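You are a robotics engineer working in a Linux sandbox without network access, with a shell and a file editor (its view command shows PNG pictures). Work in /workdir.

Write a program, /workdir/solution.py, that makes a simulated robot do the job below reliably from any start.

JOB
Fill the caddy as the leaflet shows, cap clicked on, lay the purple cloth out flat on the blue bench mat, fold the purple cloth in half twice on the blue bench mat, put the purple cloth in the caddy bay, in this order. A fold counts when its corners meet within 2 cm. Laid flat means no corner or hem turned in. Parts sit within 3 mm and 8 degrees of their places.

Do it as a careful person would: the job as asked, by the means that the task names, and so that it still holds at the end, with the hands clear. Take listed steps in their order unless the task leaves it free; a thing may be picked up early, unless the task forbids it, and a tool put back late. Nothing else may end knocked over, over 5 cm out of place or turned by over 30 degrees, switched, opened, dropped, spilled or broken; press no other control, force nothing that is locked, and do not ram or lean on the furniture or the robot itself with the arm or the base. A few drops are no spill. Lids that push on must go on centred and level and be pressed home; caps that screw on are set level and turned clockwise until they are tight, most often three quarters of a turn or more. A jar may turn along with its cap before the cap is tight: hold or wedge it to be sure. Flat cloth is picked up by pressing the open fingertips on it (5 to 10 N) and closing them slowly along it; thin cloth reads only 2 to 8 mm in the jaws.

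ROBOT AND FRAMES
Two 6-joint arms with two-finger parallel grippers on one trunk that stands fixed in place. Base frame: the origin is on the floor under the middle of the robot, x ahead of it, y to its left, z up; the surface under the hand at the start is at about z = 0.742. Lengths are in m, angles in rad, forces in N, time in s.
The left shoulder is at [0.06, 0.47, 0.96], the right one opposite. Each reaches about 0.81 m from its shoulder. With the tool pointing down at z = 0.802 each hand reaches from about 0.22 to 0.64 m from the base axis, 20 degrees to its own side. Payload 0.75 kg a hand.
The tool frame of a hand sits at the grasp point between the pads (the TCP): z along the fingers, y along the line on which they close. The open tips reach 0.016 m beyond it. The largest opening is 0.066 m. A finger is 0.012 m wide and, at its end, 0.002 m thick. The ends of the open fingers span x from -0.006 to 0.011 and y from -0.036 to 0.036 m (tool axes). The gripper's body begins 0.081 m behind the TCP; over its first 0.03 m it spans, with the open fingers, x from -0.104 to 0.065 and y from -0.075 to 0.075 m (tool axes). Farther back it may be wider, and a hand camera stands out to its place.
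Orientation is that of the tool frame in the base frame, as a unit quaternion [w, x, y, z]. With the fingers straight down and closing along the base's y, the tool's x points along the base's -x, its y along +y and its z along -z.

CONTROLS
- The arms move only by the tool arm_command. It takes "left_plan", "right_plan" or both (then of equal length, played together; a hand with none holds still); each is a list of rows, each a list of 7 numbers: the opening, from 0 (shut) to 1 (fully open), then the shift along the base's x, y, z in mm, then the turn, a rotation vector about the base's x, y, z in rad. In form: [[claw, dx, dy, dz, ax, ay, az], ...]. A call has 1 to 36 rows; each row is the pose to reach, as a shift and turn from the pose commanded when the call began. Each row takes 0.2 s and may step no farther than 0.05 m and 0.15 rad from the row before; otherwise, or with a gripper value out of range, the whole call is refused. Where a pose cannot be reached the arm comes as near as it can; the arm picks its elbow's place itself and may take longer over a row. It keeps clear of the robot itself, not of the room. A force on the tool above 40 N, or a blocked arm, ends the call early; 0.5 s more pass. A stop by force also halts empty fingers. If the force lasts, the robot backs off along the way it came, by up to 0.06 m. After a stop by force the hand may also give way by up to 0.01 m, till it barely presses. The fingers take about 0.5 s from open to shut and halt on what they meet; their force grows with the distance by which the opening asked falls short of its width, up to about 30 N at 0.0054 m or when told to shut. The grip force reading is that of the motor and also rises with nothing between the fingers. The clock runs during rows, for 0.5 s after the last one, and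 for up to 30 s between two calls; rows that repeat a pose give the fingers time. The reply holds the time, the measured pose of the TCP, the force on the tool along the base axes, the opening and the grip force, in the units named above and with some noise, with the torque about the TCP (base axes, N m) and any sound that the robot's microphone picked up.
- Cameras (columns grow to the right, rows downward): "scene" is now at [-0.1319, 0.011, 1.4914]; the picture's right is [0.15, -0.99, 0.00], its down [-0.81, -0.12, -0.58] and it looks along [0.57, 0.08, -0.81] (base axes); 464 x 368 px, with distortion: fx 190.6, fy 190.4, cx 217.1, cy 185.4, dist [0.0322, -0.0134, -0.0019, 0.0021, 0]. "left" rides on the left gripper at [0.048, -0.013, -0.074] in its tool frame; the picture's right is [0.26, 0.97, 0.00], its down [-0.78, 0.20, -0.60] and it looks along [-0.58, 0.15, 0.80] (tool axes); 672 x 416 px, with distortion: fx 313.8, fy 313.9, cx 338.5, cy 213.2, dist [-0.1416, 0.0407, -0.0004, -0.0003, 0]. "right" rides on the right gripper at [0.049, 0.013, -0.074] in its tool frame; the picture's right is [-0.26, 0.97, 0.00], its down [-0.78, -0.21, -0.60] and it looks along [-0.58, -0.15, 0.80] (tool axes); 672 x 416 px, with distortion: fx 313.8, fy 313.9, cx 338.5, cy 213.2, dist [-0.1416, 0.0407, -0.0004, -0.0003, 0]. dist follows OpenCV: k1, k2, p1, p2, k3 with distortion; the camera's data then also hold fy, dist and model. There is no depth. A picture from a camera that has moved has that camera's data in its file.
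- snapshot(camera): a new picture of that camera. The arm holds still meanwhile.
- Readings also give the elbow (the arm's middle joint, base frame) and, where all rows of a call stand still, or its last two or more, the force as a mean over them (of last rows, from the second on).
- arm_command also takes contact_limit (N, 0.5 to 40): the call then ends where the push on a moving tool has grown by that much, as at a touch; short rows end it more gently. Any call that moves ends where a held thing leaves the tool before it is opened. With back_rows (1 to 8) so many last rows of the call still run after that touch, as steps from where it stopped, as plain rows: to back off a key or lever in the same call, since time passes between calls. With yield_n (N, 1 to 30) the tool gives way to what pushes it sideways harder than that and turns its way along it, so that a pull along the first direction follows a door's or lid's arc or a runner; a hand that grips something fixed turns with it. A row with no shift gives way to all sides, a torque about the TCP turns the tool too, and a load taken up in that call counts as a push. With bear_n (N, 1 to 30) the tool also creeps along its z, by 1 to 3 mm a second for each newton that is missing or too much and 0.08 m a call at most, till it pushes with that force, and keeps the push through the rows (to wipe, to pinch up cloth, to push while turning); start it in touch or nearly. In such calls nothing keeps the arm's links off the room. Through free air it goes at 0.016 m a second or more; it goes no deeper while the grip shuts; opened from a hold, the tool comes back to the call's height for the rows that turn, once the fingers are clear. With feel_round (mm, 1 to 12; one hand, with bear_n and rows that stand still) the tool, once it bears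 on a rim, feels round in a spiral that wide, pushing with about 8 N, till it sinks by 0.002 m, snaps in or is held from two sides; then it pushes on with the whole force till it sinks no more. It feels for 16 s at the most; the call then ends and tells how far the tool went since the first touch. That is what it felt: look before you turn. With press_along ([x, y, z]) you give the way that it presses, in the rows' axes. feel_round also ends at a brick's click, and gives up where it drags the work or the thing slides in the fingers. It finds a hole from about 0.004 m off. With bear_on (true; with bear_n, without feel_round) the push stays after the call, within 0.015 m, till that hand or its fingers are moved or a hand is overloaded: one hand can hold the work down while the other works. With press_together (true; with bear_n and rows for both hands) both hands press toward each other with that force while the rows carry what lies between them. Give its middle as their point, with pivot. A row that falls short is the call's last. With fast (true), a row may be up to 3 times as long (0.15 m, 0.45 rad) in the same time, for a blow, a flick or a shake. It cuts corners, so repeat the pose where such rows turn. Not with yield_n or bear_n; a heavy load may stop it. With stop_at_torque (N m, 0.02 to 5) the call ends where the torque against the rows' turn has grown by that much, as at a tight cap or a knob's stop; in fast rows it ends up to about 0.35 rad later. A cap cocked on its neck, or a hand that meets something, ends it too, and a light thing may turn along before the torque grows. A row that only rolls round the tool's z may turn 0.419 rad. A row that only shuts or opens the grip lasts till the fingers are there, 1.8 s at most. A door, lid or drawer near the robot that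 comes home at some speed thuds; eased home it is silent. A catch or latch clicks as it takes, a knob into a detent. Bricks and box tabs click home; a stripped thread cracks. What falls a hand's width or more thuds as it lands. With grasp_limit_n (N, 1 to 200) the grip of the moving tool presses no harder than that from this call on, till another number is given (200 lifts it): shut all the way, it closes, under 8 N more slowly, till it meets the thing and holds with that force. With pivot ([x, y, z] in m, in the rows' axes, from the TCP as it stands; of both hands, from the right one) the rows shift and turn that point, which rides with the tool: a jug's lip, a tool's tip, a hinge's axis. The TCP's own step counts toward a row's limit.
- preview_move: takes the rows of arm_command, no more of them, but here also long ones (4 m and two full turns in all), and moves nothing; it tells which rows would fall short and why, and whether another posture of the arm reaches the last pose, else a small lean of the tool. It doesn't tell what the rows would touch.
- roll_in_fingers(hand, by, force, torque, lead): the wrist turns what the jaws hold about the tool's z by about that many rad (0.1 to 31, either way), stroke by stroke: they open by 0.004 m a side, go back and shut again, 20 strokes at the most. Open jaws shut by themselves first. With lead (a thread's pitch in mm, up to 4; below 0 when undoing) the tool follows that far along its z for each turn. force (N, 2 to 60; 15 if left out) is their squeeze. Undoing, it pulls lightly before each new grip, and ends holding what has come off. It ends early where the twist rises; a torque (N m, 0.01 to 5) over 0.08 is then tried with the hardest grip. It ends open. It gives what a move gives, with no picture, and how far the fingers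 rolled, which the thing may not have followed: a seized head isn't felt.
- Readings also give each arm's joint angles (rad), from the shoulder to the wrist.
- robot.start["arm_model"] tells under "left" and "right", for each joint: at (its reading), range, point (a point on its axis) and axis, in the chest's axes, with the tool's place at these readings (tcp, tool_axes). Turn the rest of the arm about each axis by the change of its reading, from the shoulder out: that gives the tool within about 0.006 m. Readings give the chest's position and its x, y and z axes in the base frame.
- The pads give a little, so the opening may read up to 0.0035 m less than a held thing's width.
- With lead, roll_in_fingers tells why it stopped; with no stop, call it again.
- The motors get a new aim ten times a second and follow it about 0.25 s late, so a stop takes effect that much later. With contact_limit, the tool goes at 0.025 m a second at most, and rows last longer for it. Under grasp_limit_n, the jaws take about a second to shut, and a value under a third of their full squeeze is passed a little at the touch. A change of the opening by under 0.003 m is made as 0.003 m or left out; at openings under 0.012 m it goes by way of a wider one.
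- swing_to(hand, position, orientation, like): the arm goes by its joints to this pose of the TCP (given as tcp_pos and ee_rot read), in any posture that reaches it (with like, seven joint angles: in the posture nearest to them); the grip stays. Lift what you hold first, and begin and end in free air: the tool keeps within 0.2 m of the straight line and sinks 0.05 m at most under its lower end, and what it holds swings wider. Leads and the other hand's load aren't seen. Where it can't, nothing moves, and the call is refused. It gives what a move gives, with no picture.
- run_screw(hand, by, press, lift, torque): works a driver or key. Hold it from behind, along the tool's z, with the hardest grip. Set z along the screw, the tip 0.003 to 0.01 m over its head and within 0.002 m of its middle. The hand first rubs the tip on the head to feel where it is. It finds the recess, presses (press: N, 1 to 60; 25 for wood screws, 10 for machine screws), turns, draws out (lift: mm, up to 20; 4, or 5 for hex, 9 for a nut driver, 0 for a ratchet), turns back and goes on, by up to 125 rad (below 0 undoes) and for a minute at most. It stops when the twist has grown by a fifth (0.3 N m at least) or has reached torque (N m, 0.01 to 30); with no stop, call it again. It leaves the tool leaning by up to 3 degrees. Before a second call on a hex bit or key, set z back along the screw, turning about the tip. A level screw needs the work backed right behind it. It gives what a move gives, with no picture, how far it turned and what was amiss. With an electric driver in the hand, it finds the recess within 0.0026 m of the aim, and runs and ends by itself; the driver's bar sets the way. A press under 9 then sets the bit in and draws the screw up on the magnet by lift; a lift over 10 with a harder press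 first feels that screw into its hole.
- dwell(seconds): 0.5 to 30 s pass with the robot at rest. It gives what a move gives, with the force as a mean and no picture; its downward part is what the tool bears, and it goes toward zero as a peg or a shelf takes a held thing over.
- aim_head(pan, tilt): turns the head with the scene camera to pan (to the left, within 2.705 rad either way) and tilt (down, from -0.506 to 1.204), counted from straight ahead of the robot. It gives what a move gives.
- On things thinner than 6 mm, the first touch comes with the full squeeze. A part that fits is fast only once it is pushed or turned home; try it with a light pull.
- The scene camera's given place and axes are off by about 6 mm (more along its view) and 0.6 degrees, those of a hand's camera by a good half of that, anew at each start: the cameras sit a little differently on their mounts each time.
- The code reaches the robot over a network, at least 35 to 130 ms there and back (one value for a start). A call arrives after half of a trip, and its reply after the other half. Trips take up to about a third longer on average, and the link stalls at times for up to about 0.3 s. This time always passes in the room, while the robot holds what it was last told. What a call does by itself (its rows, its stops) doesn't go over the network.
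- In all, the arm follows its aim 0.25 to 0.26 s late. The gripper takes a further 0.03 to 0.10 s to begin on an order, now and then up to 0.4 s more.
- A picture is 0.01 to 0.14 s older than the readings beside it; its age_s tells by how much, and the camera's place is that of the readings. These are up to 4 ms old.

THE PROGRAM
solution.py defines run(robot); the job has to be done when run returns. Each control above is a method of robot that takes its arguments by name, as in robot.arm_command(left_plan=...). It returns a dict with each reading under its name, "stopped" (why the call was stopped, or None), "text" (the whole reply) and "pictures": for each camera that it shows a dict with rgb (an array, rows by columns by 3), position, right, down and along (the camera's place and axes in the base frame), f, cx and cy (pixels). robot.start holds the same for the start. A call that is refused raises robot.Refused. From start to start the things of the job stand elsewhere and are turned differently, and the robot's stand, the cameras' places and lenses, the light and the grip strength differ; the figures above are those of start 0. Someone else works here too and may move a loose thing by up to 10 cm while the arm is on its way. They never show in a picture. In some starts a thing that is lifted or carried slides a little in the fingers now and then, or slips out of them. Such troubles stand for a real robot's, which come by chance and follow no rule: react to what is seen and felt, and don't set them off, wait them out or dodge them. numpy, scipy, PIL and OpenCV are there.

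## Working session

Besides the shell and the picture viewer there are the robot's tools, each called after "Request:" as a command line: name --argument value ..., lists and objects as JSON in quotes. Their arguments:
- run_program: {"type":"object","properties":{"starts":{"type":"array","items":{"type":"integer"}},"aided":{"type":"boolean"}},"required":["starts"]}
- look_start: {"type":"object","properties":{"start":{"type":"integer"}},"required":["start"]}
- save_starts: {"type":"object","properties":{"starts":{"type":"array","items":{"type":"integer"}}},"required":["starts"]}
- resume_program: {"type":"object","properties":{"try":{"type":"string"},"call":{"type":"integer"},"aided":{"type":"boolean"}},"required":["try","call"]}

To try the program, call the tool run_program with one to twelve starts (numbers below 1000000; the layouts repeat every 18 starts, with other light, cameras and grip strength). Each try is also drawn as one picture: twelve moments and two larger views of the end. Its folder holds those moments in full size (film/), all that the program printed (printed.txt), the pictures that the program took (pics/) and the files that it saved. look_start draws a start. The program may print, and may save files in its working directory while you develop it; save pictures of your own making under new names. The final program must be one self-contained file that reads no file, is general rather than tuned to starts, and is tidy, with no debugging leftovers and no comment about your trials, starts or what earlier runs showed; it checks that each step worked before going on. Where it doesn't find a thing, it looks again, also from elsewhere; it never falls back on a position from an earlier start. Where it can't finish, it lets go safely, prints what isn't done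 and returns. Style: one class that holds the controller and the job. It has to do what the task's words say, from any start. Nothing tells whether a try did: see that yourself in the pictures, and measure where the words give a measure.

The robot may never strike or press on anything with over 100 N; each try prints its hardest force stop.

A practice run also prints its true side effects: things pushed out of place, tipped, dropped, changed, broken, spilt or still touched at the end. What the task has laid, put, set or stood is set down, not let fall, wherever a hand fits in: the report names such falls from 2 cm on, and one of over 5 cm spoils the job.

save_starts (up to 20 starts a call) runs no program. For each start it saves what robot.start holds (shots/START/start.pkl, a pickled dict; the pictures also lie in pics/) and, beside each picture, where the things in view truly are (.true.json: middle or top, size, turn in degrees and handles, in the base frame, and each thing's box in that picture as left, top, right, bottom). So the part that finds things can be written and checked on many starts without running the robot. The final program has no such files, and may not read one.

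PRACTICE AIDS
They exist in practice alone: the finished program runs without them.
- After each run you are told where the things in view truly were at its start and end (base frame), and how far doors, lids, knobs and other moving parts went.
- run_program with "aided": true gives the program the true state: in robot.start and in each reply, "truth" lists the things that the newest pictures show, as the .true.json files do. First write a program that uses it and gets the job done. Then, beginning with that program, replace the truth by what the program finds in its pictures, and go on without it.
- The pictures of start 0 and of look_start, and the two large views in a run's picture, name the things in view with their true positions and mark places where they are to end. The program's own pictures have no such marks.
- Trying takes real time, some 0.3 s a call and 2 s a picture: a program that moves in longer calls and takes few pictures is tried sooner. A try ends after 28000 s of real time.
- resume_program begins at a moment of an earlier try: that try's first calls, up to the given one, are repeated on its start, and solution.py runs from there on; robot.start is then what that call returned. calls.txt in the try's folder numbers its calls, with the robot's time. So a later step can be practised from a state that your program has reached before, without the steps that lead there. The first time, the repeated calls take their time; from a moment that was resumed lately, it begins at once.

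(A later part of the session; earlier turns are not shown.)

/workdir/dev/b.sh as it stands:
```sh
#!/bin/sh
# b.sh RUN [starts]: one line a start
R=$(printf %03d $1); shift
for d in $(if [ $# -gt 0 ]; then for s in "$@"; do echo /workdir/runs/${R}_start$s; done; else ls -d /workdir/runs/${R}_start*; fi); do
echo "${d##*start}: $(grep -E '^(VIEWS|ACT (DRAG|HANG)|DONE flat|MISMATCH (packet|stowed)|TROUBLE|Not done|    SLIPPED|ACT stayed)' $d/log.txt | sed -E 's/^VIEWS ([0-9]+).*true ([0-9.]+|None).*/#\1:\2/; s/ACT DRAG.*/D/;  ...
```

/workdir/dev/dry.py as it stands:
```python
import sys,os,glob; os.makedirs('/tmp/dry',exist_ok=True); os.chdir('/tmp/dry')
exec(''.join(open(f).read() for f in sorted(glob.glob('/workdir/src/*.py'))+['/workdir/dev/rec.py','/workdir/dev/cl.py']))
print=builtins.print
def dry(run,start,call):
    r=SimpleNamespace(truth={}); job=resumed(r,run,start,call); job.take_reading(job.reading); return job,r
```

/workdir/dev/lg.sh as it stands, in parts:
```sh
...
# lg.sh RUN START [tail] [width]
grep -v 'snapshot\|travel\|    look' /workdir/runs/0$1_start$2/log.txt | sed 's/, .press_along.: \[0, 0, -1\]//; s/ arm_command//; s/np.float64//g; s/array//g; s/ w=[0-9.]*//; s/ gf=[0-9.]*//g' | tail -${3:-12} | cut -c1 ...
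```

Request:
run_program --starts '[478,479,480,481,482,483,484,485,486,487,488,489]' --aided true

```text
start 478: the program ran to its end; ended at 486 s after 180 calls; force stops 0; side effects: none; picture: runs/133_start478/film.png
truly, at the start (base frame, m): screen cleaner bottle middle [0.729, -0.419, 0.791], turned 32.0 degrees; swab tube middle [0.598, -0.126, 0.784], turned -118.0 degrees; dust brush middle [0.61, -0.304, 0.793], turned -71.0 degrees; spray cap middle [0.692, -0.317, 0.756], turned -29.0 degrees; purple cloth middle [0.5, 0.331, 0.756], its own corners [[0.507, 0.408, 0.743], [0.459, 0.349, 0.741], [0.482, 0.202, 0.741], [0.602, 0.376, 0.741]], 28% lying open; blue bench mat top [0.555, -0.15, 0.742], turned -90.0 degrees; caddy bay top [0.401, -0.335, 0.746], turned -90.0 degrees; back cover middle [0.485, -0.755, 0.748], turned -95.0 degrees; phone frame middle [0.485, -0.855, 0.745], turned -86.0 degrees; main board middle [0.63, -0.755, 0.756], turned -90.0 degrees; board rest middle [0.63, -0.755, 0.747], turned -90.0 degrees; charging board middle [0.63, -0.845, 0.756], turned -90.0 degrees; slim battery middle [0.63, -0.665, 0.756], turned -90.0 degrees
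truly, at the end (base frame, m): screen cleaner bottle middle [0.729, -0.419, 0.791], turned 32.0 degrees; swab tube middle [0.628, -0.116, 0.754], turned -64.0 degrees; dust brush middle [0.61, -0.304, 0.793], turned -71.0 degrees; spray cap middle [0.692, -0.317, 0.756], turned -29.0 degrees; purple cloth middle [0.555, -0.087, 0.759], its own corners [[0.605, 0.034, 0.743], [0.532, -0.105, 0.743], [0.564, -0.153, 0.744], [0.634, -0.08, 0.743]], 24% lying open; blue bench mat top [0.555, -0.15, 0.742], turned -90.0 degrees; caddy bay top [0.401, -0.335, 0.746], turned -90.0 degrees; red scrap tray middle [0.48, 0.57, 0.754], turned -90.0 degrees; cleaning caddy middle [0.435, -0.335, 0.757], turned -90.0 degrees; back cover middle [0.485, -0.755, 0.748], turned -95.0 degrees; grey bumper middle [0.414, 0.795, 0.771], turned -90.0 degrees

start 479: the program ran to its end; ended at 568 s after 213 calls; force stops 0; side effects: cc cloth is still touched; picture: runs/133_start479/film.png
truly, at the start (base frame, m): screen cleaner bottle middle [0.661, -0.244, 0.791], turned 107.0 degrees; swab tube middle [0.62, -0.195, 0.784], turned 104.0 degrees; dust brush middle [0.663, -0.35, 0.793], turned -111.0 degrees; spray cap middle [0.616, -0.41, 0.756], turned -122.0 degrees; purple cloth middle [0.493, 0.431, 0.755], its own corners [[0.548, 0.485, 0.748], [0.464, 0.466, 0.741], [0.383, 0.352, 0.741], [0.604, 0.406, 0.741]], 30% lying open; blue bench mat top [0.555, -0.1, 0.742], turned -90.0 degrees; caddy bay top [0.401, -0.285, 0.746], turned -90.0 degrees; cleaning caddy middle [0.435, -0.285, 0.757], turned -90.0 degrees
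truly, at the end (base frame, m): screen cleaner bottle middle [0.661, -0.244, 0.791], turned 107.0 degrees; swab tube middle [0.62, -0.195, 0.784], turned 104.0 degrees; dust brush middle [0.663, -0.35, 0.793], turned -111.0 degrees; purple cloth middle [0.424, -0.067, 0.763], its own corners [[0.407, 0.033, 0.744], [0.471, -0.051, 0.746], [0.41, 0.034, 0.746], [0.405, 0.027, 0.743]], 21% lying open; blue bench mat top [0.555, -0.1, 0.742], turned -90.0 degrees; caddy bay top [0.401, -0.285, 0.746], turned -90.0 degrees; cleaning caddy middle [0.435, -0.285, 0.757], turned -90.0 degrees; red scrap tray middle [0.48, 0.62, 0.754], turned -90.0 degrees; leaflet middle [0.821, -0.093, 0.875], turned -91.0 degrees
RuntimeError: wall time over

start 480: the program ran to its end; ended at 543 s after 196 calls; force stops 0; side effects: cc cloth is still touched; picture: runs/133_start480/film.png
truly, at the start (base frame, m): screen cleaner bottle middle [0.5, -0.089, 0.791], turned 172.0 degrees; swab tube middle [0.445, -0.139, 0.784], turned -153.0 degrees; dust brush middle [0.618, -0.312, 0.793], turned -84.0 degrees; spray cap middle [0.559, -0.374, 0.756], turned 31.0 degrees; purple cloth middle [0.424, 0.384, 0.756], its own corners [[0.418, 0.46, 0.741], [0.382, 0.39, 0.741], [0.396, 0.269, 0.759], [0.527, 0.431, 0.741]], 27% lying open; blue bench mat top [0.455, -0.1, 0.742], turned -90.0 degrees; caddy bay top [0.301, -0.285, 0.746], turned -90.0 degrees; cleaning caddy middle [0.335, -0.285, 0.757], turned -90.0 degrees; leaflet middle [0.714, -0.049, 0.875], turned -93.0 degrees
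truly, at the end (base frame, m): screen cleaner bottle middle [0.523, -0.079, 0.791], turned -175.0 degrees; swab tube middle [0.464, -0.169, 0.754], turned -119.0 degrees; dust brush middle [0.618, -0.312, 0.793], turned -84.0 degrees; spray cap middle [0.559, -0.374, 0.756], turned 31.0 degrees; purple cloth middle [0.574, -0.016, 0.927], its own corners [[0.573, 0.113, 0.782], [0.584, 0.128, 1.011], [0.579, -0.077, 1.039], [0.563, -0.125, 0.787]], 19% lying open; blue bench mat top [0.455, -0.1, 0.742], turned -90.0 degrees; caddy bay top [0.306, -0.332, 0.746], turned -83.0 degrees; leaflet middle [0.714, -0.049, 0.875], turned -93.0 degrees; cleaning caddy middle [0.34, -0.328, 0.757], turned -83.0 degrees
RuntimeError: wall time over

start 481: the program ran to its end; ended at 562 s after 210 calls; force stops 0; side effects: cc cloth is still touched; picture: runs/133_start481/film.png
truly, at the start (base frame, m): screen cleaner bottle middle [0.531, -0.405, 0.791], turned -111.0 degrees; swab tube middle [0.381, -0.279, 0.784], turned 59.0 degrees; dust brush middle [0.522, -0.5, 0.793], turned -109.0 degrees; spray cap middle [0.593, -0.559, 0.756], turned -141.0 degrees; purple cloth middle [0.331, 0.155, 0.757], its own corners [[0.37, 0.212, 0.742], [0.291, 0.171, 0.741], [0.262, 0.057, 0.749], [0.446, 0.16, 0.741]], 26% lying open; blue bench mat top [0.455, -0.25, 0.742], turned -90.0 degrees; caddy bay top [0.301, -0.435, 0.746], turned -90.0 degrees; leaflet middle [0.637, -0.143, 0.875], turned -96.0 degrees; cleaning caddy middle [0.335, -0.435, 0.757], turned -90.0 degrees
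truly, at the end (base frame, m): screen cleaner bottle middle [0.531, -0.405, 0.791], turned -111.0 degrees; swab tube middle [0.381, -0.279, 0.784], turned 59.0 degrees; dust brush middle [0.522, -0.5, 0.793], turned -109.0 degrees; purple cloth middle [0.344, -0.085, 0.745], its own corners [[0.443, 0.06, 0.744], [0.202, 0.061, 0.747], [0.208, -0.235, 0.747], [0.45, -0.228, 0.744]], 84% lying open; blue bench mat top [0.455, -0.25, 0.742], turned -90.0 degrees; caddy bay top [0.301, -0.435, 0.746], turned -90.0 degrees; leaflet middle [0.637, -0.143, 0.875], turned -96.0 degrees; cleaning caddy middle [0.335, -0.435, 0.757], turned -90.0 degrees; red scrap tray middle [0.38, 0.47, 0.754], turned -90.0 degrees
RuntimeError: wall time over

start 482: the program ran to its end; ended at 663 s after 240 calls; force stops 0; side effects: none; picture: runs/133_start482/film.png
truly, at the start (base frame, m): screen cleaner bottle middle [0.588, -0.456, 0.791], turned 55.0 degrees; swab tube middle [0.4, -0.165, 0.784], turned -137.0 degrees; dust brush middle [0.623, -0.32, 0.793], turned -86.0 degrees; spray cap middle [0.539, -0.289, 0.756], turned -70.0 degrees; purple cloth middle [0.372, 0.242, 0.755], its own corners [[0.412, 0.306, 0.75], [0.341, 0.272, 0.741], [0.276, 0.137, 0.743], [0.492, 0.246, 0.741]], 32% lying open; blue bench mat top [0.455, -0.15, 0.742], turned -90.0 degrees; caddy bay top [0.301, -0.335, 0.746], turned -90.0 degrees; cleaning caddy middle [0.335, -0.335, 0.757], turned -90.0 degrees; leaflet middle [0.581, -0.005, 0.875], turned -87.0 degrees
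truly, at the end (base frame, m): screen cleaner bottle middle [0.588, -0.456, 0.791], turned 55.0 degrees; swab tube middle [0.473, -0.173, 0.753], turned 12.0 degrees; dust brush middle [0.623, -0.32, 0.793], turned -86.0 degrees; spray cap middle [0.539, -0.289, 0.756], turned -70.0 degrees; purple cloth middle [0.324, 0.092, 0.752], its own corners [[0.324, 0.158, 0.743], [0.295, -0.05, 0.752], [0.326, 0.138, 0.747], [0.333, 0.199, 0.741]], 46% lying open; blue bench mat top [0.455, -0.15, 0.742], turned -90.0 degrees; caddy bay top [0.301, -0.335, 0.746], turned -90.0 degrees; cleaning caddy middle [0.335, -0.335, 0.757], turned -90.0 degrees; leaflet middle [0.581, -0.005, 0.875], turned -87.0 degrees; red scrap tray middle [0.38, 0.57, 0.754], turned -90.0 degrees
RuntimeError: wall time over

start 483: the program ran to its end; ended at 575 s after 213 calls; force stops 0; side effects: cc cloth is still touched; picture: runs/133_start483/film.png
truly, at the start (base frame, m): screen cleaner bottle middle [0.437, -0.096, 0.791], turned 176.0 degrees; swab tube middle [0.617, -0.426, 0.784], turned 80.0 degrees; dust brush middle [0.613, -0.305, 0.793], turned -84.0 degrees; spray cap middle [0.594, -0.363, 0.756], turned 103.0 degrees; purple cloth middle [0.396, 0.32, 0.758], its own corners [[0.428, 0.386, 0.745], [0.352, 0.325, 0.741], [0.337, 0.214, 0.741], [0.506, 0.327, 0.746]], 26% lying open; blue bench mat top [0.455, -0.15, 0.742], turned -90.0 degrees; caddy bay top [0.301, -0.335, 0.746], turned -90.0 degrees; back cover middle [0.385, -0.755, 0.748], turned -95.0 degrees; phone frame middle [0.385, -0.855, 0.745], turned -86.0 degrees; main board middle [0.53, -0.755, 0.756], turned -90.0 degrees; board rest middle [0.53, -0.755, 0.747],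 turned -90.0 degrees; charging board middle [0.53, -0.845, 0.756], turned -90.0 degrees; slim battery middle [0.53, -0.665, 0.756], turned -90.0 degrees
truly, at the end (base frame, m): swab tube middle [0.617, -0.426, 0.784], turned 80.0 degrees; dust brush middle [0.613, -0.305, 0.793], turned -84.0 degrees; spray cap middle [0.594, -0.363, 0.756], turned 103.0 degrees; purple cloth middle [0.365, -0.005, 0.747], its own corners [[0.225, 0.145, 0.743], [0.22, -0.153, 0.746], [0.514, -0.135, 0.743], [0.509, 0.139, 0.75]], 95% lying open; blue bench mat top [0.455, -0.15, 0.742], turned -90.0 degrees; caddy bay top [0.301, -0.335, 0.746], turned -90.0 degrees; cleaning caddy middle [0.335, -0.335, 0.757], turned -90.0 degrees; leaflet middle [0.667, -0.013, 0.875], turned -102.0 degrees; red scrap tray middle [0.38, 0.57, 0.754], turned -90.0 degrees
RuntimeError: wall time over

start 484: the program ran to its end; ended at 452 s after 169 calls; force stops 0; side effects: none; picture: runs/133_start484/film.png
truly, at the start (base frame, m): screen cleaner bottle middle [0.549, -0.109, 0.791], turned -117.0 degrees; swab tube middle [0.661, -0.3, 0.784], turned -77.0 degrees; dust brush middle [0.616, -0.318, 0.793], turned -96.0 degrees; spray cap middle [0.627, -0.242, 0.756], turned -105.0 degrees; purple cloth middle [0.49, 0.391, 0.756], its own corners [[0.51, 0.469, 0.746], [0.453, 0.399, 0.741], [0.454, 0.267, 0.747], [0.608, 0.421, 0.741]], 28% lying open; blue bench mat top [0.555, -0.1, 0.742], turned -90.0 degrees; caddy bay top [0.401, -0.285, 0.746], turned -90.0 degrees; back cover middle [0.485, -0.705, 0.748], turned -95.0 degrees; phone frame middle [0.485, -0.805, 0.745], turned -86.0 degrees; main board middle [0.63, -0.705, 0.756], turned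 -90.0 degrees; charging board middle [0.63, -0.795, 0.756], turned -90.0 degrees; board rest middle [0.63, -0.705, 0.747], turned -90.0 degrees; slim battery middle [0.63, -0.615, 0.756], turned -90.0 degrees
truly, at the end (base frame, m): screen cleaner bottle middle [0.577, -0.102, 0.791], turned -102.0 degrees; swab tube middle [0.661, -0.3, 0.784], turned -77.0 degrees; dust brush middle [0.616, -0.318, 0.793], turned -96.0 degrees; spray cap middle [0.627, -0.242, 0.756], turned -105.0 degrees; purple cloth middle [0.398, -0.29, 0.752], its own corners [[0.322, -0.211, 0.749], [0.327, -0.23, 0.752], [0.317, -0.252, 0.757], [0.335, -0.208, 0.748]], 26% lying open; blue bench mat top [0.555, -0.1, 0.742], turned -90.0 degrees; caddy bay top [0.401, -0.285, 0.746], turned -90.0 degrees; red scrap tray middle [0.48, 0.62, 0.754], turned -90.0 degrees; back cover middle [0.485, -0.705, 0.748], turned -95.0 degrees; cleaning caddy middle [0.435, -0.285, 0.757], turned -90.0 degrees; slim battery middle [0.63, -0.615, 0.756], turned -90.0 degrees

start 485: the program ran to its end; ended at 571 s after 217 calls; force stops 0; side effects: cc cloth is still touched; picture: runs/133_start485/film.png
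truly, at the start (base frame, m): screen cleaner bottle middle [0.605, -0.136, 0.791], turned 180.0 degrees; swab tube middle [0.602, -0.365, 0.784], turned 58.0 degrees; dust brush middle [0.673, -0.45, 0.793], turned -91.0 degrees; spray cap middle [0.606, -0.421, 0.756], turned 139.0 degrees; purple cloth middle [0.393, 0.303, 0.76], its own corners [[0.432, 0.366, 0.745], [0.355, 0.314, 0.741], [0.329, 0.195, 0.746], [0.509, 0.316, 0.741]], 27% lying open; blue bench mat top [0.505, -0.2, 0.742], turned -90.0 degrees; caddy bay top [0.351, -0.385, 0.746], turned -90.0 degrees; cleaning caddy middle [0.385, -0.385, 0.757], turned -90.0 degrees; leaflet middle [0.742, -0.181, 0.875], turned -90.0 degrees
truly, at the end (base frame, m): screen cleaner bottle middle [0.605, -0.136, 0.791], turned 180.0 degrees; swab tube middle [0.602, -0.365, 0.784], turned 58.0 degrees; dust brush middle [0.673, -0.45, 0.793], turned -91.0 degrees; spray cap middle [0.606, -0.421, 0.756], turned 139.0 degrees; purple cloth middle [0.343, -0.38, 0.754], its own corners [[0.271, -0.297, 0.75], [0.276, -0.323, 0.752], [0.269, -0.346, 0.751], [0.273, -0.3, 0.747]], 25% lying open; blue bench mat top [0.505, -0.2, 0.742], turned -90.0 degrees; caddy bay top [0.351, -0.385, 0.746], turned -90.0 degrees; cleaning caddy middle [0.385, -0.385, 0.757], turned -90.0 degrees; red scrap tray middle [0.43, 0.52, 0.754], turned -90.0 degrees; slim battery middle [0.58, -0.715, 0.756], turned -90.0 degrees; back cover middle [0.435, -0.805, 0.748], turned -95.0 degrees; grey bumper middle [0.364, 0.745, 0.771], turned -90.0 degrees; phone bezel middle [0.43, 0.745, 0.77], turned -90.0 degrees; cracked display middle [0.43, 0.745, 0.768], turned -90.0 degrees; rugged phone body middle [0.43, 0.745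, 0.763], turned -90.0 degrees; orange bumper middle [0.496, 0.745, 0.771], turned -90.0 degrees
RuntimeError: wall time over

start 486: the program ran to its end; ended at 519 s after 194 calls; force stops 1, the hardest at 40 N; side effects: cc cloth is still touched; picture: runs/133_start486/film.png
truly, at the start (base frame, m): screen cleaner bottle middle [0.642, -0.187, 0.791], turned -162.0 degrees; swab tube middle [0.524, -0.137, 0.784], turned 7.0 degrees; dust brush middle [0.622, -0.36, 0.793], turned -84.0 degrees; spray cap middle [0.526, -0.056, 0.756], turned 154.0 degrees; purple cloth middle [0.462, 0.302, 0.757], its own corners [[0.501, 0.352, 0.741], [0.418, 0.321, 0.741], [0.394, 0.195, 0.751], [0.58, 0.312, 0.741]], 27% lying open; blue bench mat top [0.555, -0.1, 0.742], turned -90.0 degrees; caddy bay top [0.401, -0.285, 0.746], turned -90.0 degrees; back cover middle [0.485, -0.705, 0.748], turned -95.0 degrees; phone frame middle [0.485, -0.805, 0.745], turned -86.0 degrees; main board middle [0.63, -0.705, 0.756], turned -90.0 degrees; board rest middle [0.63, -0.705, 0.747], turned -90.0 degrees; charging board middle [0.63, -0.795, 0.756], turned -90.0 degrees; slim battery middle [0.63, -0.615, 0.756], turned -90.0 degrees
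truly, at the end (base frame, m): screen cleaner bottle middle [0.642, -0.187, 0.791], turned -162.0 degrees; swab tube middle [0.524, -0.137, 0.784], turned 7.0 degrees; dust brush middle [0.622, -0.36, 0.793], turned -84.0 degrees; spray cap middle [0.526, -0.056, 0.756], turned 154.0 degrees; purple cloth middle [0.3, 0.0, 0.755], its own corners [[0.215, 0.016, 0.729], [0.284, -0.004, 0.78], [0.379, -0.123, 0.743], [0.313, -0.035, 0.779]], 21% lying open; blue bench mat top [0.555, -0.1, 0.742], turned -90.0 degrees; caddy bay top [0.401, -0.285, 0.746], turned -90.0 degrees; cleaning caddy middle [0.435, -0.285, 0.757], turned -90.0 degrees; back cover middle [0.485, -0.705, 0.748], turned -95.0 degrees; slim battery middle [0.63, -0.615, 0.756], turned -90.0 degrees; phone frame middle [0.485, -0.805, 0.745], turned -86.0 degrees
RuntimeError: wall time over

start 487: the program ran to its end; ended at 578 s after 215 calls; force stops 0; side effects: cc cloth is still touched; picture: runs/133_start487/film.png
truly, at the start (base frame, m): screen cleaner bottle middle [0.648, -0.327, 0.791], turned -80.0 degrees; swab tube middle [0.531, -0.343, 0.784], turned -100.0 degrees; dust brush middle [0.499, -0.453, 0.793], turned -108.0 degrees; spray cap middle [0.611, -0.434, 0.756], turned 99.0 degrees; purple cloth middle [0.441, 0.315, 0.755], its own corners [[0.45, 0.382, 0.748], [0.411, 0.316, 0.741], [0.44, 0.197, 0.741], [0.53, 0.372, 0.741]], 24% lying open; blue bench mat top [0.455, -0.15, 0.742], turned -90.0 degrees; caddy bay top [0.301, -0.335, 0.746], turned -90.0 degrees; cleaning caddy middle [0.335, -0.335, 0.757], turned -90.0 degrees; slim battery middle [0.53, -0.665, 0.756], turned -90.0 degrees
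truly, at the end (base frame, m): screen cleaner bottle middle [0.648, -0.327, 0.791], turned -80.0 degrees; purple cloth middle [0.463, 0.044, 0.75], its own corners [[0.462, 0.135, 0.745], [0.456, 0.102, 0.771], [0.457, 0.106, 0.785], [0.438, 0.137, 0.743]], 25% lying open; blue bench mat top [0.455, -0.15, 0.742], turned -90.0 degrees; caddy bay top [0.301, -0.335, 0.746], turned -90.0 degrees; leaflet middle [0.696, -0.021, 0.875], turned -96.0 degrees; cleaning caddy middle [0.335, -0.335, 0.757], turned -90.0 degrees
RuntimeError: wall time over

start 488: the program ran to its end; ended at 523 s after 197 calls; force stops 0; side effects: none; picture: runs/133_start488/film.png
truly, at the start (base frame, m): screen cleaner bottle middle [0.666, -0.368, 0.791], turned 75.0 degrees; swab tube middle [0.611, -0.436, 0.784], turned -158.0 degrees; dust brush middle [0.513, -0.465, 0.793], turned -114.0 degrees; spray cap middle [0.558, -0.4, 0.756], turned -14.0 degrees; purple cloth middle [0.383, 0.35, 0.755], its own corners [[0.433, 0.406, 0.746], [0.349, 0.379, 0.741], [0.28, 0.267, 0.741], [0.486, 0.322, 0.741]], 26% lying open; blue bench mat top [0.455, -0.15, 0.742], turned -90.0 degrees; caddy bay top [0.301, -0.335, 0.746], turned -90.0 degrees; cleaning caddy middle [0.335, -0.335, 0.757], turned -90.0 degrees; leaflet middle [0.657, -0.084, 0.875], turned -105.0 degrees
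truly, at the end (base frame, m): screen cleaner bottle middle [0.666, -0.368, 0.791], turned 75.0 degrees; swab tube middle [0.611, -0.436, 0.784], turned -158.0 degrees; dust brush middle [0.513, -0.465, 0.793], turned -114.0 degrees; spray cap middle [0.558, -0.4, 0.756], turned -14.0 degrees; purple cloth middle [0.306, -0.335, 0.75], its own corners [[0.252, -0.251, 0.749], [0.251, -0.252, 0.752], [0.238, -0.262, 0.756], [0.245, -0.26, 0.747]], 27% lying open; blue bench mat top [0.455, -0.15, 0.742], turned -90.0 degrees; caddy bay top [0.301, -0.335, 0.746], turned -90.0 degrees; red scrap tray middle [0.38, 0.57, 0.754], turned -90.0 degrees; cleaning caddy middle [0.335, -0.335, 0.757], turned -90.0 degrees; back cover middle [0.385, -0.755, 0.748], turned -95.0 degrees; slim battery middle [0.53, -0.665, 0.756], turned -90.0 degrees; grey bumper middle [0.314, 0.795, 0.771], turned -90.0 degrees; phone bezel middle [0.38, 0.795, 0.77], turned -90.0 degrees; cracked display middle [0.38, 0.795, 0.768], turned -90.0 degrees; rugged phone body middle [0.38, 0.795, 0.763], turned -90.0 degrees; main board middle [0.53, -0.755, 0.756], turned -90.0 degrees

start 489: the program ran to its end; ended at 494 s after 190 calls; force stops 0; side effects: cc cloth is still touched; picture: runs/133_start489/film.png
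truly, at the start (base frame, m): screen cleaner bottle middle [0.497, -0.221, 0.791], turned -124.0 degrees; swab tube middle [0.463, -0.109, 0.784], turned 174.0 degrees; dust brush middle [0.633, -0.418, 0.793], turned -111.0 degrees; spray cap middle [0.602, -0.463, 0.756], turned 102.0 degrees; purple cloth middle [0.394, 0.218, 0.756], its own corners [[0.4, 0.283, 0.741], [0.35, 0.211, 0.741], [0.391, 0.088, 0.75], [0.49, 0.283, 0.741]], 27% lying open; blue bench mat top [0.505, -0.2, 0.742], turned -90.0 degrees; caddy bay top [0.351, -0.385, 0.746], turned -90.0 degrees; cleaning caddy middle [0.385, -0.385, 0.757], turned -90.0 degrees; leaflet middle [0.741, -0.175, 0.875], turned -93.0 degrees
truly, at the end (base frame, m): screen cleaner bottle middle [0.497, -0.221, 0.791], turned -124.0 degrees; swab tube middle [0.422, -0.115, 0.754], turned 92.0 degrees; dust brush middle [0.633, -0.418, 0.793], turned -111.0 degrees; spray cap middle [0.602, -0.463, 0.756], turned 102.0 degrees; purple cloth middle [0.342, 0.035, 0.753], its own corners [[0.3, 0.119, 0.743], [0.416, 0.181, 0.742], [0.262, 0.05, 0.763], [0.294, -0.042, 0.745]], 42% lying open; blue bench mat top [0.505, -0.2, 0.742], turned -90.0 degrees; caddy bay top [0.351, -0.385, 0.746], turned -90.0 degrees; cleaning caddy middle [0.385, -0.385, 0.757], turned -90.0 degrees; back cover middle [0.435, -0.805, 0.748], turned -95.0 degrees; slim battery middle [0.58, -0.715, 0.756], turned -90.0 degrees; leaflet middle [0.741, -0.175, 0.875], turned -93.0 degrees
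RuntimeError: wall time over
```

```bash
cd /workdir; sh dev/b.sh 133
```

```text
478: #25:0.28 D #43:0.45 out #72:0.9 in T:cloth was not carried all the way #97:0.24 T:no corner of the cloth can be reached #101:0.24 T:no corner of the cloth can be reached #105:0.24 T:no corner of the cloth can be reached #109:0.24 T:no corner of the cloth can be reached #113:0.24 T:no corner of the cloth can be reached #117:0.24 T:no corner of the cloth can be reached #121:0.24 T:no corner of the cloth can be reached #125:0.24 T:no corner of the cloth can be reached #129:0.24 T:no corner of the cloth can be reached #133:0.24 T:no corner of the cloth can be reached #137:0.24 T:no corner of the cloth can be reached #141:0.24 T:no corner of the cloth can be reached #145:0.24 T:no corner of the cloth can be reached #149:0.24 T:no corner of the cloth can be reached #153:0.24 T:no corner of the cloth can be reached #157:0.24 T:no corner of the cloth can be reached #161:0.24 T:no corner of the cloth can be reached #165:0.24 T:no corner of the cloth can be reached #169:0.24 T:no corner of the cloth can be reached #173:0.24 T:no corner of the cloth can be reached #177:0.24 T:no corner of the cloth can be reached T:final the cloth does not lie flat on the mat 
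479: #25:0.3 D #43:0.45 out #70:0.88 in #97:0.96 out #126:0.96 in #152:1.0 FLAT[294. 297. 297. 298.] st0.0 #194:0.25 packet=105 
480: #25:0.27 D #43:0.41 out T:cloth was not carried all the way #62:0.22 D #80:0.24 out #107:0.48 D #125:0.31 in #154:0.71 in #182:0.72 in 
481: #25:0.26 D #43:0.33 out T:cloth is not where it was #50:0.33 in #76:0.52 out #105:0.67 in #133:0.89 out #161:0.96 in #187:0.97 out 
482: #25:0.32 D #49:0.43 out T:cloth is not where it was #59:0.43 out #86:0.61 D T:fingers did not get down to the cloth #99:0.61 D #121:0.38 in T:cloth is not where it was #132:0.38 in T:cloth is not where it was #144:0.38 out T:cloth is not where it was #154:0.38 D #173:0.47 D T:fingers did not get down to the cloth #182:0.47 D #214:0.3 D #235:0.46 in 
483: #25:0.26 D #43:0.39 out #70:0.85 in #96:0.95 out #123:0.89 in #150:0.96 out #178:0.93 in #204:0.95 FLAT[284. 298. 295. 274.] 
484: #25:0.28 D #44:0.4 out #71:0.94 in #97:1.0 FLAT[298. 299. 290. 290.] st0.0 #138:0.26 packet=36 #166:0.26 stowed=48 
485: #25:0.27 D #43:0.43 out #71:0.91 in #98:0.99 in #125:0.97 in #152:1.0 FLAT[286. 298. 293. 291.] st0.0 #195:0.27 packet=17 
486: #25:0.27 D #44:0.44 in #72:0.42 D #93:0.3 D #112:0.29 D #138:0.29 D #158:0.28 D #178:0.3 D 
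487: #25:0.24 D #43:0.35 out #71:0.96 in #98:0.98 out #126:0.89 in #153:0.92 out #181:0.97 FLAT[294. 296. 295. 286.] st0.0 
488: #25:0.26 D #43:0.38 out #71:0.91 in #97:0.98 out #125:1.0 FLAT[297. 296. 297. 298.] st0.0 #166:0.27 packet=17 #194:0.27 stowed=19 
489: #25:0.27 D #43:0.41 in #73:0.53 D #91:0.41 in #118:0.33 D #137:0.25 D #155:0.21 D #174:0.17 D 
```

```bash
cd /workdir; for s in 479 484 485 487 488; do echo == $s; grep -E "^PHASE|stayed|MISM|LAYERS|skew|ACT lean|ACT packet" runs/133_start$s/log.txt | sed 's/np.float64//g' | cut -c1-150; done
```

```text
== 479
MISMATCH half 0.303 0.134 0.54 [6, 6, 294, 294, 300, 300] z [2, 4, 1, 1]
PHASE half (-302, -8, 174) (1, 8, 2) (-293, 5, 4) (-299, 7, 1) (1, 14, 1)
ACT lean 0.2999999999999998 [-1.5795  0.6115]
PHASE raised (39, 28, 57) (291, 3, 2) (43, 38, 80) (30, 23, 67) (287, 8, 1)
ACT stayed 0.0 0.15 0.0024
PHASE held (-44, 29, 20) (-14, 2, 2) (-40, 103, 3) (-38, 35, 39) (-17, 6, 1)
PHASE gone (-19, 11, 67) (-12, 3, 2) (-40, 105, 3) (-8, 6, 9) (-17, 6, 1)
MISMATCH packet [5, 9, 12, 101, 104, 105] z [2, 3, 9, 1]
ACT packet [152. 148. 166. 140.] [7. 6. 9. 2.]
LAYERS before 27 [(125, -91, 2), (109, 14, 3), (129, -88, 9), (121, -87, 1)] 0.0376
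ACT skew -0.30000000000000004
LAYERS scooped 33 [(101, -78, 2), (83, 27, 4), (106, -75, 8), (95, -74, 1)] 0.0032
== 484
MISMATCH half 0.307 0.131 0.54 [8, 18, 290, 297, 299, 306] z [3, 4, 2, 1]
PHASE half (-305, -18, 224) (-6, 1, 3) (-303, 2, 4) (-311, 18, 2) (-12, 5, 1)
ACT lean 0.2999999999999998 [-1.7524  0.5857]
PHASE raised (45, 23, 60) (293, -4, 1) (33, 17, 70) (36, 19, 61) (294, 8, 1)
ACT stayed 0.0 0.19 0.0026
PHASE held (-45, 29, 20) (-21, -9, 1) (-47, 24, 31) (-52, 29, 24) (-18, 4, 1)
PHASE gone (-23, 10, 67) (-20, -8, 2) (-33, 3, 9) (-44, 16, 12) (-18, 4, 1)
MISMATCH packet [13, 17, 17, 19, 31, 36] z [2, 9, 12, 1]
ACT packet [154. 151. 164. 154.] [ 4.  7. 11.  1.]
LAYERS before 42 [(145, -81, 2), (131, -71, 9), (118, -60, 12), (146, -69, 1)] 0.0372
ACT skew -0.30000000000000004
LAYERS scooped 51 [(125, -64, 2), (110, -57, 7), (96, -62, 10), (123, -52, 1)] 0.0031
LAYERS towed 60 [(124, -61, 2), (108, -57, 7), (92, -65, 8), (124, -51, 1)] 0.0031
LAYERS over 93 [(124, -57, 2), (105, -56, 7), (82, -67, 9), (123, -46, 1)] 0.0031
LAYERS down 96 [(136, -65, 7), (117, -62, 10), (95, -73, 17), (138, -52, 6)] 0.0031
LAYERS open 95 [(137, -66, 7), (118, -62, 10), (96, -74, 15), (138, -52, 6)] 0.0195
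LAYERS gone 90 [(154, -76, 7), (135, -71, 10), (113, -81, 15), (157, -63, 6)] 0.0195
MISMATCH stowed -0.008 0.28 [13, 20, 24, 25, 42, 48] z [7, 10, 15, 6]
MISMATCH end [13, 20, 24, 25, 42, 48] z [7, 10, 15, 6]
== 485
MISMATCH half 0.302 0.134 0.53 [5, 5, 293, 296, 296, 299] z [5, 3, 1, 1]
PHASE half (-251, -19, 165) (-3, 1, 5) (-302, 1, 3) (-300, 6, 1) (-6, 3, 1)
ACT lean 0.2999999999999998 [1.9012 0.898 ]
PHASE raised (42, 25, 55) (283, -9, 4) (35, 19, 70) (33, 17, 65) (283, -6, 1)
ACT stayed 0.0 0.16 0.0025
PHASE held (-44, 28, 23) (-19, -10, 7) (-38, 17, 34) (-43, 24, 37) (-19, -6, 1)
PHASE gone (-24, 8, 71) (-19, -10, 5) (-21, -1, 6) (-30, 3, 9) (-19, -6, 1)
MISMATCH packet [6, 7, 9, 10, 16, 17] z [5, 6, 9, 1]
ACT packet [155. 152. 161. 152.] [3. 5. 4. 4.]
LAYERS before 50 [(145, -79, 5), (141, -71, 6), (132, -67, 9), (144, -75, 1)] 0.0366
ACT skew 0.1499999999999999
LAYERS scooped 59 [(115, -57, 3), (105, -53, 5), (96, -59, 7), (112, -54, 1)] 0.0037
LAYERS towed 70 [(138, -62, 4), (115, -62, 6), (94, -68, 7), (136, -59, 1)] 0.0037
LAYERS over 93 [(135, -60, 4), (111, -58, 6), (87, -67, 8), (133, -57, 1)] 0.0039
== 487
MISMATCH half 0.317 0.131 0.54 [18, 32, 280, 297, 298, 314] z [1, 4, 5, 1]
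PHASE half (-257, -25, 174) (-4, 27, 1) (-299, 1, 4) (-317, 5, 5) (-19, 0, 1)
ACT lean 0.2999999999999998 [-1.6663 -0.8753]
PHASE raised (41, 28, 57) (302, 14, 2) (40, 28, 58) (30, 21, 67) (290, -6, 1)
ACT stayed 0.0 0.14 0.0026
== 488
MISMATCH half 0.311 0.133 0.52 [13, 18, 288, 299, 299, 310] z [2, 6, 1, 1]
PHASE half (-264, -26, 173) (2, 15, 2) (-297, 2, 6) (-308, 8, 1) (-9, 1, 1)
ACT lean 0.2999999999999998 [-0.7724 -1.5714]
PHASE raised (43, 27, 56) (305, 3, 2) (48, 28, 72) (38, 19, 66) (295, -4, 1)
ACT stayed 0.0 0.35 0.002
PHASE held (-43, 29, 25) (-7, 1, 2) (-31, 16, 34) (-39, 26, 43) (-17, -5, 1)
PHASE gone (-24, 10, 73) (-7, 1, 3) (-10, 0, 7) (-19, -7, 12) (-17, -5, 1)
MISMATCH packet [5, 11, 11, 12, 13, 17] z [3, 7, 12, 1]
ACT packet [149. 153. 159. 150.] [8. 5. 4. 1.]
LAYERS before 49 [(148, -70, 3), (146, -71, 7), (136, -79, 12), (138, -76, 1)] 0.0381
ACT skew -0.30000000000000004
LAYERS scooped 57 [(126, -59, 3), (126, -60, 6), (119, -69, 8), (116, -66, 1)] 0.0071
LAYERS towed 41 [(126, -58, 3), (125, -60, 6), (117, -68, 8), (115, -65, 1)] 0.0073
LAYERS over 75 [(122, -56, 3), (121, -58, 5), (112, -68, 6), (111, -62, 1)] 0.0073
LAYERS down 81 [(133, -61, 7), (132, -63, 10), (120, -74, 14), (123, -67, 5)] 0.0073
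LAYERS open 80 [(134, -62, 7), (133, -63, 10), (120, -74, 14), (124, -67, 5)] 0.0194
LAYERS gone 78 [(154, -73, 7), (153, -73, 10), (140, -84, 14), (144, -77, 5)] 0.0194
MISMATCH stowed -0.005 0.27 [3, 11, 12, 12, 17, 19] z [7, 10, 14, 5]
MISMATCH end [3, 11, 12, 12, 17, 19] z [7, 10, 14, 5]
```

```bash
cd /workdir; for d in runs/1[0-3]*; do if grep -q "MISMATCH stowed" $d/log.txt 2>/dev/null; then echo "${d##*/} $(sed -n '/MISMATCH packet/,$p' $d/log.txt | grep -E 'MISMATCH (packet|stowed)|pinched scoop|  pin ' | sed -E 's/MISMATCH //; s/ z \[.*//; s/ +pin (-?[0-9.]+) .*/\1/; s/ +pinched scoop/GAP/' | tr '\n' ' ' | cut -c1-200)"; fi; done; for s in 479 484 485 487 488; do echo == $s; sed -n '/DONE flat/,/MISMATCH half/p' runs/133_start$s/log.txt | grep -E "DONE|slide|pinched|down \[|half" | cut -c1-160; done; python3 dev/ortho.py 5 133:484:95,97 133:485:150,152 133:487:179,181 133:488:123,125 133:479:150,152 2>&1 | tail -3
```

```text
101_start19 
101_start20 
109_start20 
110_start20 packet [4, 5, 8, 16, 16, 17] -0.9 -0.9 -3.4 -2.5 -2.3 2.2 4.3 3.2 GAP 0.0027 stowed [11, 18, 18, 21, 25, 28] 
111_start20 packet [4, 5, 8, 16, 16, 17] -0.8 0.7 -2.4 -4.5 GAP 0.0029 stowed [12, 21, 23, 30, 33, 39] 
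112_start20 packet [4, 5, 8, 16, 16, 17] 1.4 2.1 2.1 -4.8 GAP 0.0029 stowed [6, 13, 13, 17, 17, 19] 
113_start20 packet [4, 5, 8, 16, 16, 17] 0.3 1.2 1.7 -3.9 GAP 0.0027 stowed [5, 7, 17, 21, 23, 27] 
118_start2 packet [5, 13, 16, 17, 19, 19] -0.9 -1.4 -3.6 -3.3 -1.1 4.6 4.7 4.8 4.9 5.2 4.1 GAP 0.0026 stowed -0.011 0.23 [7, 17, 18, 23, 34, 39] 
120_start2 packet [5, 13, 16, 17, 19, 19] packet [5, 13, 16, 17, 19, 19] 4.6 3.6 1.0 2.2 2.1 GAP 0.0031 stowed [4, 14, 16, 27, 27, 30] 
121_start2 packet [5, 13, 16, 17, 19, 19] packet [5, 13, 16, 17, 19, 19] 8.3 6.1 1.9 -0.2 GAP 0.0033 stowed [5, 15, 18, 19, 19, 21] 
127_start308 packet [6, 13, 16, 16, 18, 22] 6.4 2.8 -1.6 11.8 GAP 0.0029 stowed -0.005 0.26 [2, 4, 6, 20, 20, 21] 
127_start310 packet [6, 16, 19, 19, 23, 24] 8.0 3.5 1.5 1.0 2.8 3.8 4.4 GAP 0.005 stowed 0.013 0.25 [5, 21, 23, 29, 31, 32] 
127_start408 packet [11, 12, 23, 28, 34, 41] 4.4 3.5 0.6 -0.1 GAP 0.0032 stowed 0.010 0.26 [10, 17, 25, 28, 35, 45] 
127_start411 packet [1, 10, 22, 24, 30, 31] 7.9 5.5 2.3 1.0 0.8 GAP 0.0034 stowed 0.005 0.28 [3, 7, 31, 34, 34, 37] 
127_start438 packet [8, 9, 16, 16, 18, 22] 7.2 3.4 -3.0 14.7 GAP 0.002 stowed -0.003 0.28 [8, 16, 17, 22, 23, 24] 
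127_start457 packet [7, 20, 24, 25, 28, 28] 4.7 3.2 1.0 -0.0 0.8 1.6 GAP 0.0032 stowed 0.016 0.27 [5, 13, 18, 18, 21, 22] 
128_start469 packet [5, 13, 16, 20, 21, 22] 5.7 4.2 0.9 1.0 1.5 1.8 3.1 3.2 3.2 3.2 2.2 GAP 0.003 stowed 0.013 0.27 [2, 15, 17, 20, 20, 20] 
128_start471 packet [6, 8, 10, 18, 23, 24] 8.8 3.5 4.4 GAP 0.0034 stowed 0.012 0.28 [3, 6, 8, 40, 42, 44] 
128_start473 packet [6, 12, 15, 27, 29, 32] 7.6 3.0 -0.1 4.0 GAP 0.0087 stowed -0.013 0.26 [4, 11, 14, 32, 38, 39] 
132_start2 packet [8, 11, 12, 16, 16, 19] 6.9 4.3 1.7 1.6 GAP 0.0037 stowed 0.002 0.27 [6, 14, 17, 19, 23, 35] 
133_start484 packet [13, 17, 17, 19, 31, 36] 8.0 4.9 2.7 2.2 GAP 0.0031 stowed -0.008 0.28 [13, 20, 24, 25, 42, 48] 
133_start488 packet [5, 11, 11, 12, 13, 17] 8.7 5.5 2.0 1.9 GAP 0.0071 stowed -0.005 0.27 [3, 11, 12, 12, 17, 19] 
== 479
DONE flat [294. 297. 297. 298.] [1. 3. 1. 3.] 1.0
ACT slide 0.0 [41, 13]
ACT slide -0.5 [29, 38]
     down [array([-0.1,  0.2, -0.5]), array([-0.3,  1.4, -0.4])]
    pinched [0.0028, 0.0024]
MISMATCH half 0.303 0.134 0.54 [6, 6, 294, 294, 300, 300] z [2, 4, 1, 1]
== 484
DONE flat [298. 299. 290. 290.] [1. 2. 1. 1.] 1.0
ACT slide 0.0 [39, 16]
ACT slide 0.4 [39, 36]
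     down [array([ 0. ,  0.9, -0.9]), array([-0.8, -0. , -0.8])]
    pinched [0.0029, 0.0034]
MISMATCH half 0.307 0.131 0.54 [8, 18, 290, 297, 299, 306] z [3, 4, 2, 1]
== 485
DONE flat [286. 298. 293. 291.] [1. 1. 1. 9.] 1.0
ACT slide 0.0 [39, 16]
ACT slide 0.0 [18, 37]
     down [array([-0.6, -0.3, -1.6]), array([-0. , -0.1, -0.2])]
    pinched [0.003, 0.003]
MISMATCH half 0.302 0.134 0.53 [5, 5, 293, 296, 296, 299] z [5, 3, 1, 1]
== 487
DONE flat [294. 296. 295. 286.] [1. 3. 1. 1.] 0.97
ACT slide 0.0 [42, 11]
ACT slide 3.9 [40, 41]
     down [array([ 0.2,  1.1, -3.5]), array([ 0. ,  0.9, -0.7])]
    pinched [0.0022, 0.0022]
MISMATCH half 0.317 0.131 0.54 [18, 32, 280, 297, 298, 314] z [1, 4, 5, 1]
== 488
DONE flat [297. 296. 297. 298.] [1. 3. 1. 3.] 1.0
ACT slide 0.0 [40, 18]
ACT slide 0.0 [25, 39]
     down [array([-1.1,  0.1, -2.5]), array([ 0.5,  0.5, -1. ])]
    pinched [0.002, 0.0022]
MISMATCH half 0.311 0.133 0.52 [13, 18, 288, 299, 299, 310] z [2, 6, 1, 1]
    job,r=dry(run,start,k); (c,p),=log[k][2]['pictures'].items(); v=job.make_view(c,dict(p,rgb=_rgb(p))); job.register(v); out.append(v)
                            ^^^^^^
ValueError: not enough values to unpack (expected 1, got 0)
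```

```bash
cd /workdir; A=""; for s in 479 485 487 488 481; do for v in $(grep -E "^VIEWS" runs/133_start$s/log.txt | awk '$6>0.8{print $2}' | head -4); do A="$A 133:$s:$v"; done; done; echo $A; python3 dev/ortho.py 5 $A 2>&1 | tail -3; for s in 479 485 487 488 481; do echo "== $s"; grep -E "ACT (true|HANG|lay|hanging|tilt)" runs/133_start$s/log.txt | cut -c5-90 | awk '/^lay/{l=$0;next} {printf "%s | ", $0} /^true/{print l}' | cut -c1-260 | tail -n +2; done
```

```text
133:479:70,72 133:479:97,99,101 133:479:126,128 133:479:152,154 133:485:71,73 133:485:98,100 133:485:125,127 133:485:152,154 133:487:71,73 133:487:98,100 133:487:126,128 133:487:153,155 133:488:71,73 133:488:97,99 133:488:125,127 133:481:133,135 133:481:161,163 133:481:187,189
== 479
HANG in 1.38 [(0, 7), (1, 5)] | hanging [(7, 139, 25), (11, -154, 36)] | tilt [-0.04, -0.037] [[-7, -4, -2], [13, 12, 0]] | true [278 296 279 296] [1 2 1 1] | lay 0.625 0.358
HANG out 1.42 [(2, 1), (3, 7)] | hanging [(-8, -139, 56), (19, 148, 58)] | tilt [-0.031, -0.034] [[21, 7, -2], [15, -17, -3]] | true [296 295 297 287] [1 4 1 1] | lay 0.185 0.497
HANG in 1.45 [(0, 6), (1, 5)] | hanging [(32, -156, 26), (7, 140, 29)] | tilt [-0.05, -0.046] [[8, -6, -2], [13, 13, -2]] | true [294 297 297 298] [1 3 1 3] | lay 0.626 0.359
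== 485
HANG in 1.39 [(0, 2), (1, 2)] | hanging [(3, 145, 28), (-4, -144, 29)] | tilt [-0.049, -0.039] [[3, -10, -1], [16, 8, 0]] | true [280 295 292 294] [ 1  1  1 10] | lay 0.595 0.313
HANG in 0.08 [(0, 1), (1, 1)] | hanging [(-15, -129, 26), (8, 161, 44)] | tilt [-0.051, -0.04] [[16, -13, -1], [16, 6, -2]] | true [270 297 293 292] [1 1 1 9] | lay 0.595 0.313
HANG in 0.07 [(0, 3), (1, 1)] | hanging [(-7, -140, 25), (15, 151, 30)] | tilt [-0.046, -0.046] [[18, -7, 0], [17, 10, -2]] | true [286 298 293 291] [1 1 1 9] | lay 0.595 0.314
== 487
HANG in 1.23 [(0, 4), (1, 2)] | hanging [(5, 142, 32), (-1, -157, 37)] | tilt [-0.044, -0.044] [[11, -8, 0], [17, 12, -3]] | true [293 299 283 299] [1 1 2 1] | lay 0.59 0.3
HANG out 1.37 [(2, 6), (3, 5)] | hanging [(-9, -146, 47), (6, 145, 52)] | tilt [-0.031, -0.028] [[16, 6, -2], [-1, -13, 1]] | true [257 298 284 290] [1 2 1 4] | lay 0.185 0.492
HANG in 1.38 [(0, 4), (1, 1)] | hanging [(8, -152, 34), (3, 142, 37)] | tilt [-0.05, -0.042] [[11, -6, 1], [17, 11, 0]] | true [274 297 272 298] [1 1 4 3] | lay 0.59 0.3
HANG out 1.00 [(2, 5), (3, 8)] | hanging [(-10, -133, 45), (-2, 159, 55)] | tilt [-0.038, -0.027] [[16, 7, 2], [11, -17, -1]] | true [294 296 295 286] [1 3 1 1] | lay 0.185 0.492
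== 488
HANG in 1.08 [(0, 8), (1, 7)] | hanging [(14, 133, 33), (7, -155, 36)] | tilt [-0.042, -0.049] [[11, -11, -1], [13, 10, 0]] | true [284 299 290 291] [1 3 1 5] | lay 0.545 0.3
HANG out 1.22 [(2, 6), (3, 4)] | hanging [(-10, -137, 48), (4, 152, 50)] | tilt [-0.027, -0.03] [[16, 13, 1], [15, -11, -1]] | true [297 296 297 298] [1 3 1 3] | lay 0.185 0.447
== 481
HANG out 1.25 [(3, 10), (0, 10)] | hanging [(-1, 148, 45), (-5, -145, 50)] | tilt [-0.038, -0.04] [[11, 19, -5], [12, -1, 3]] | true [284 295 295 289] [1 6 7 1] | lay 0.185 0.437
HANG in 1.18 [(1, 5), (2, 8)] | hanging [(2, -134, 32), (17, 160, 35)] | tilt [-0.046, -0.039] [[18, -14, -1], [17, 5, 0]] | true [299 294 296 270] [1 6 2 1] | lay 0.535 0.3
HANG out 1.20 [(3, 8), (0, 10)] | hanging [(-9, -145, 45), (1, 151, 47)] | print('ACT tilt',[round(float(self.tool(side)[2,1]*np.sign(pose[:3,1]@shift)),3) for s | 
```

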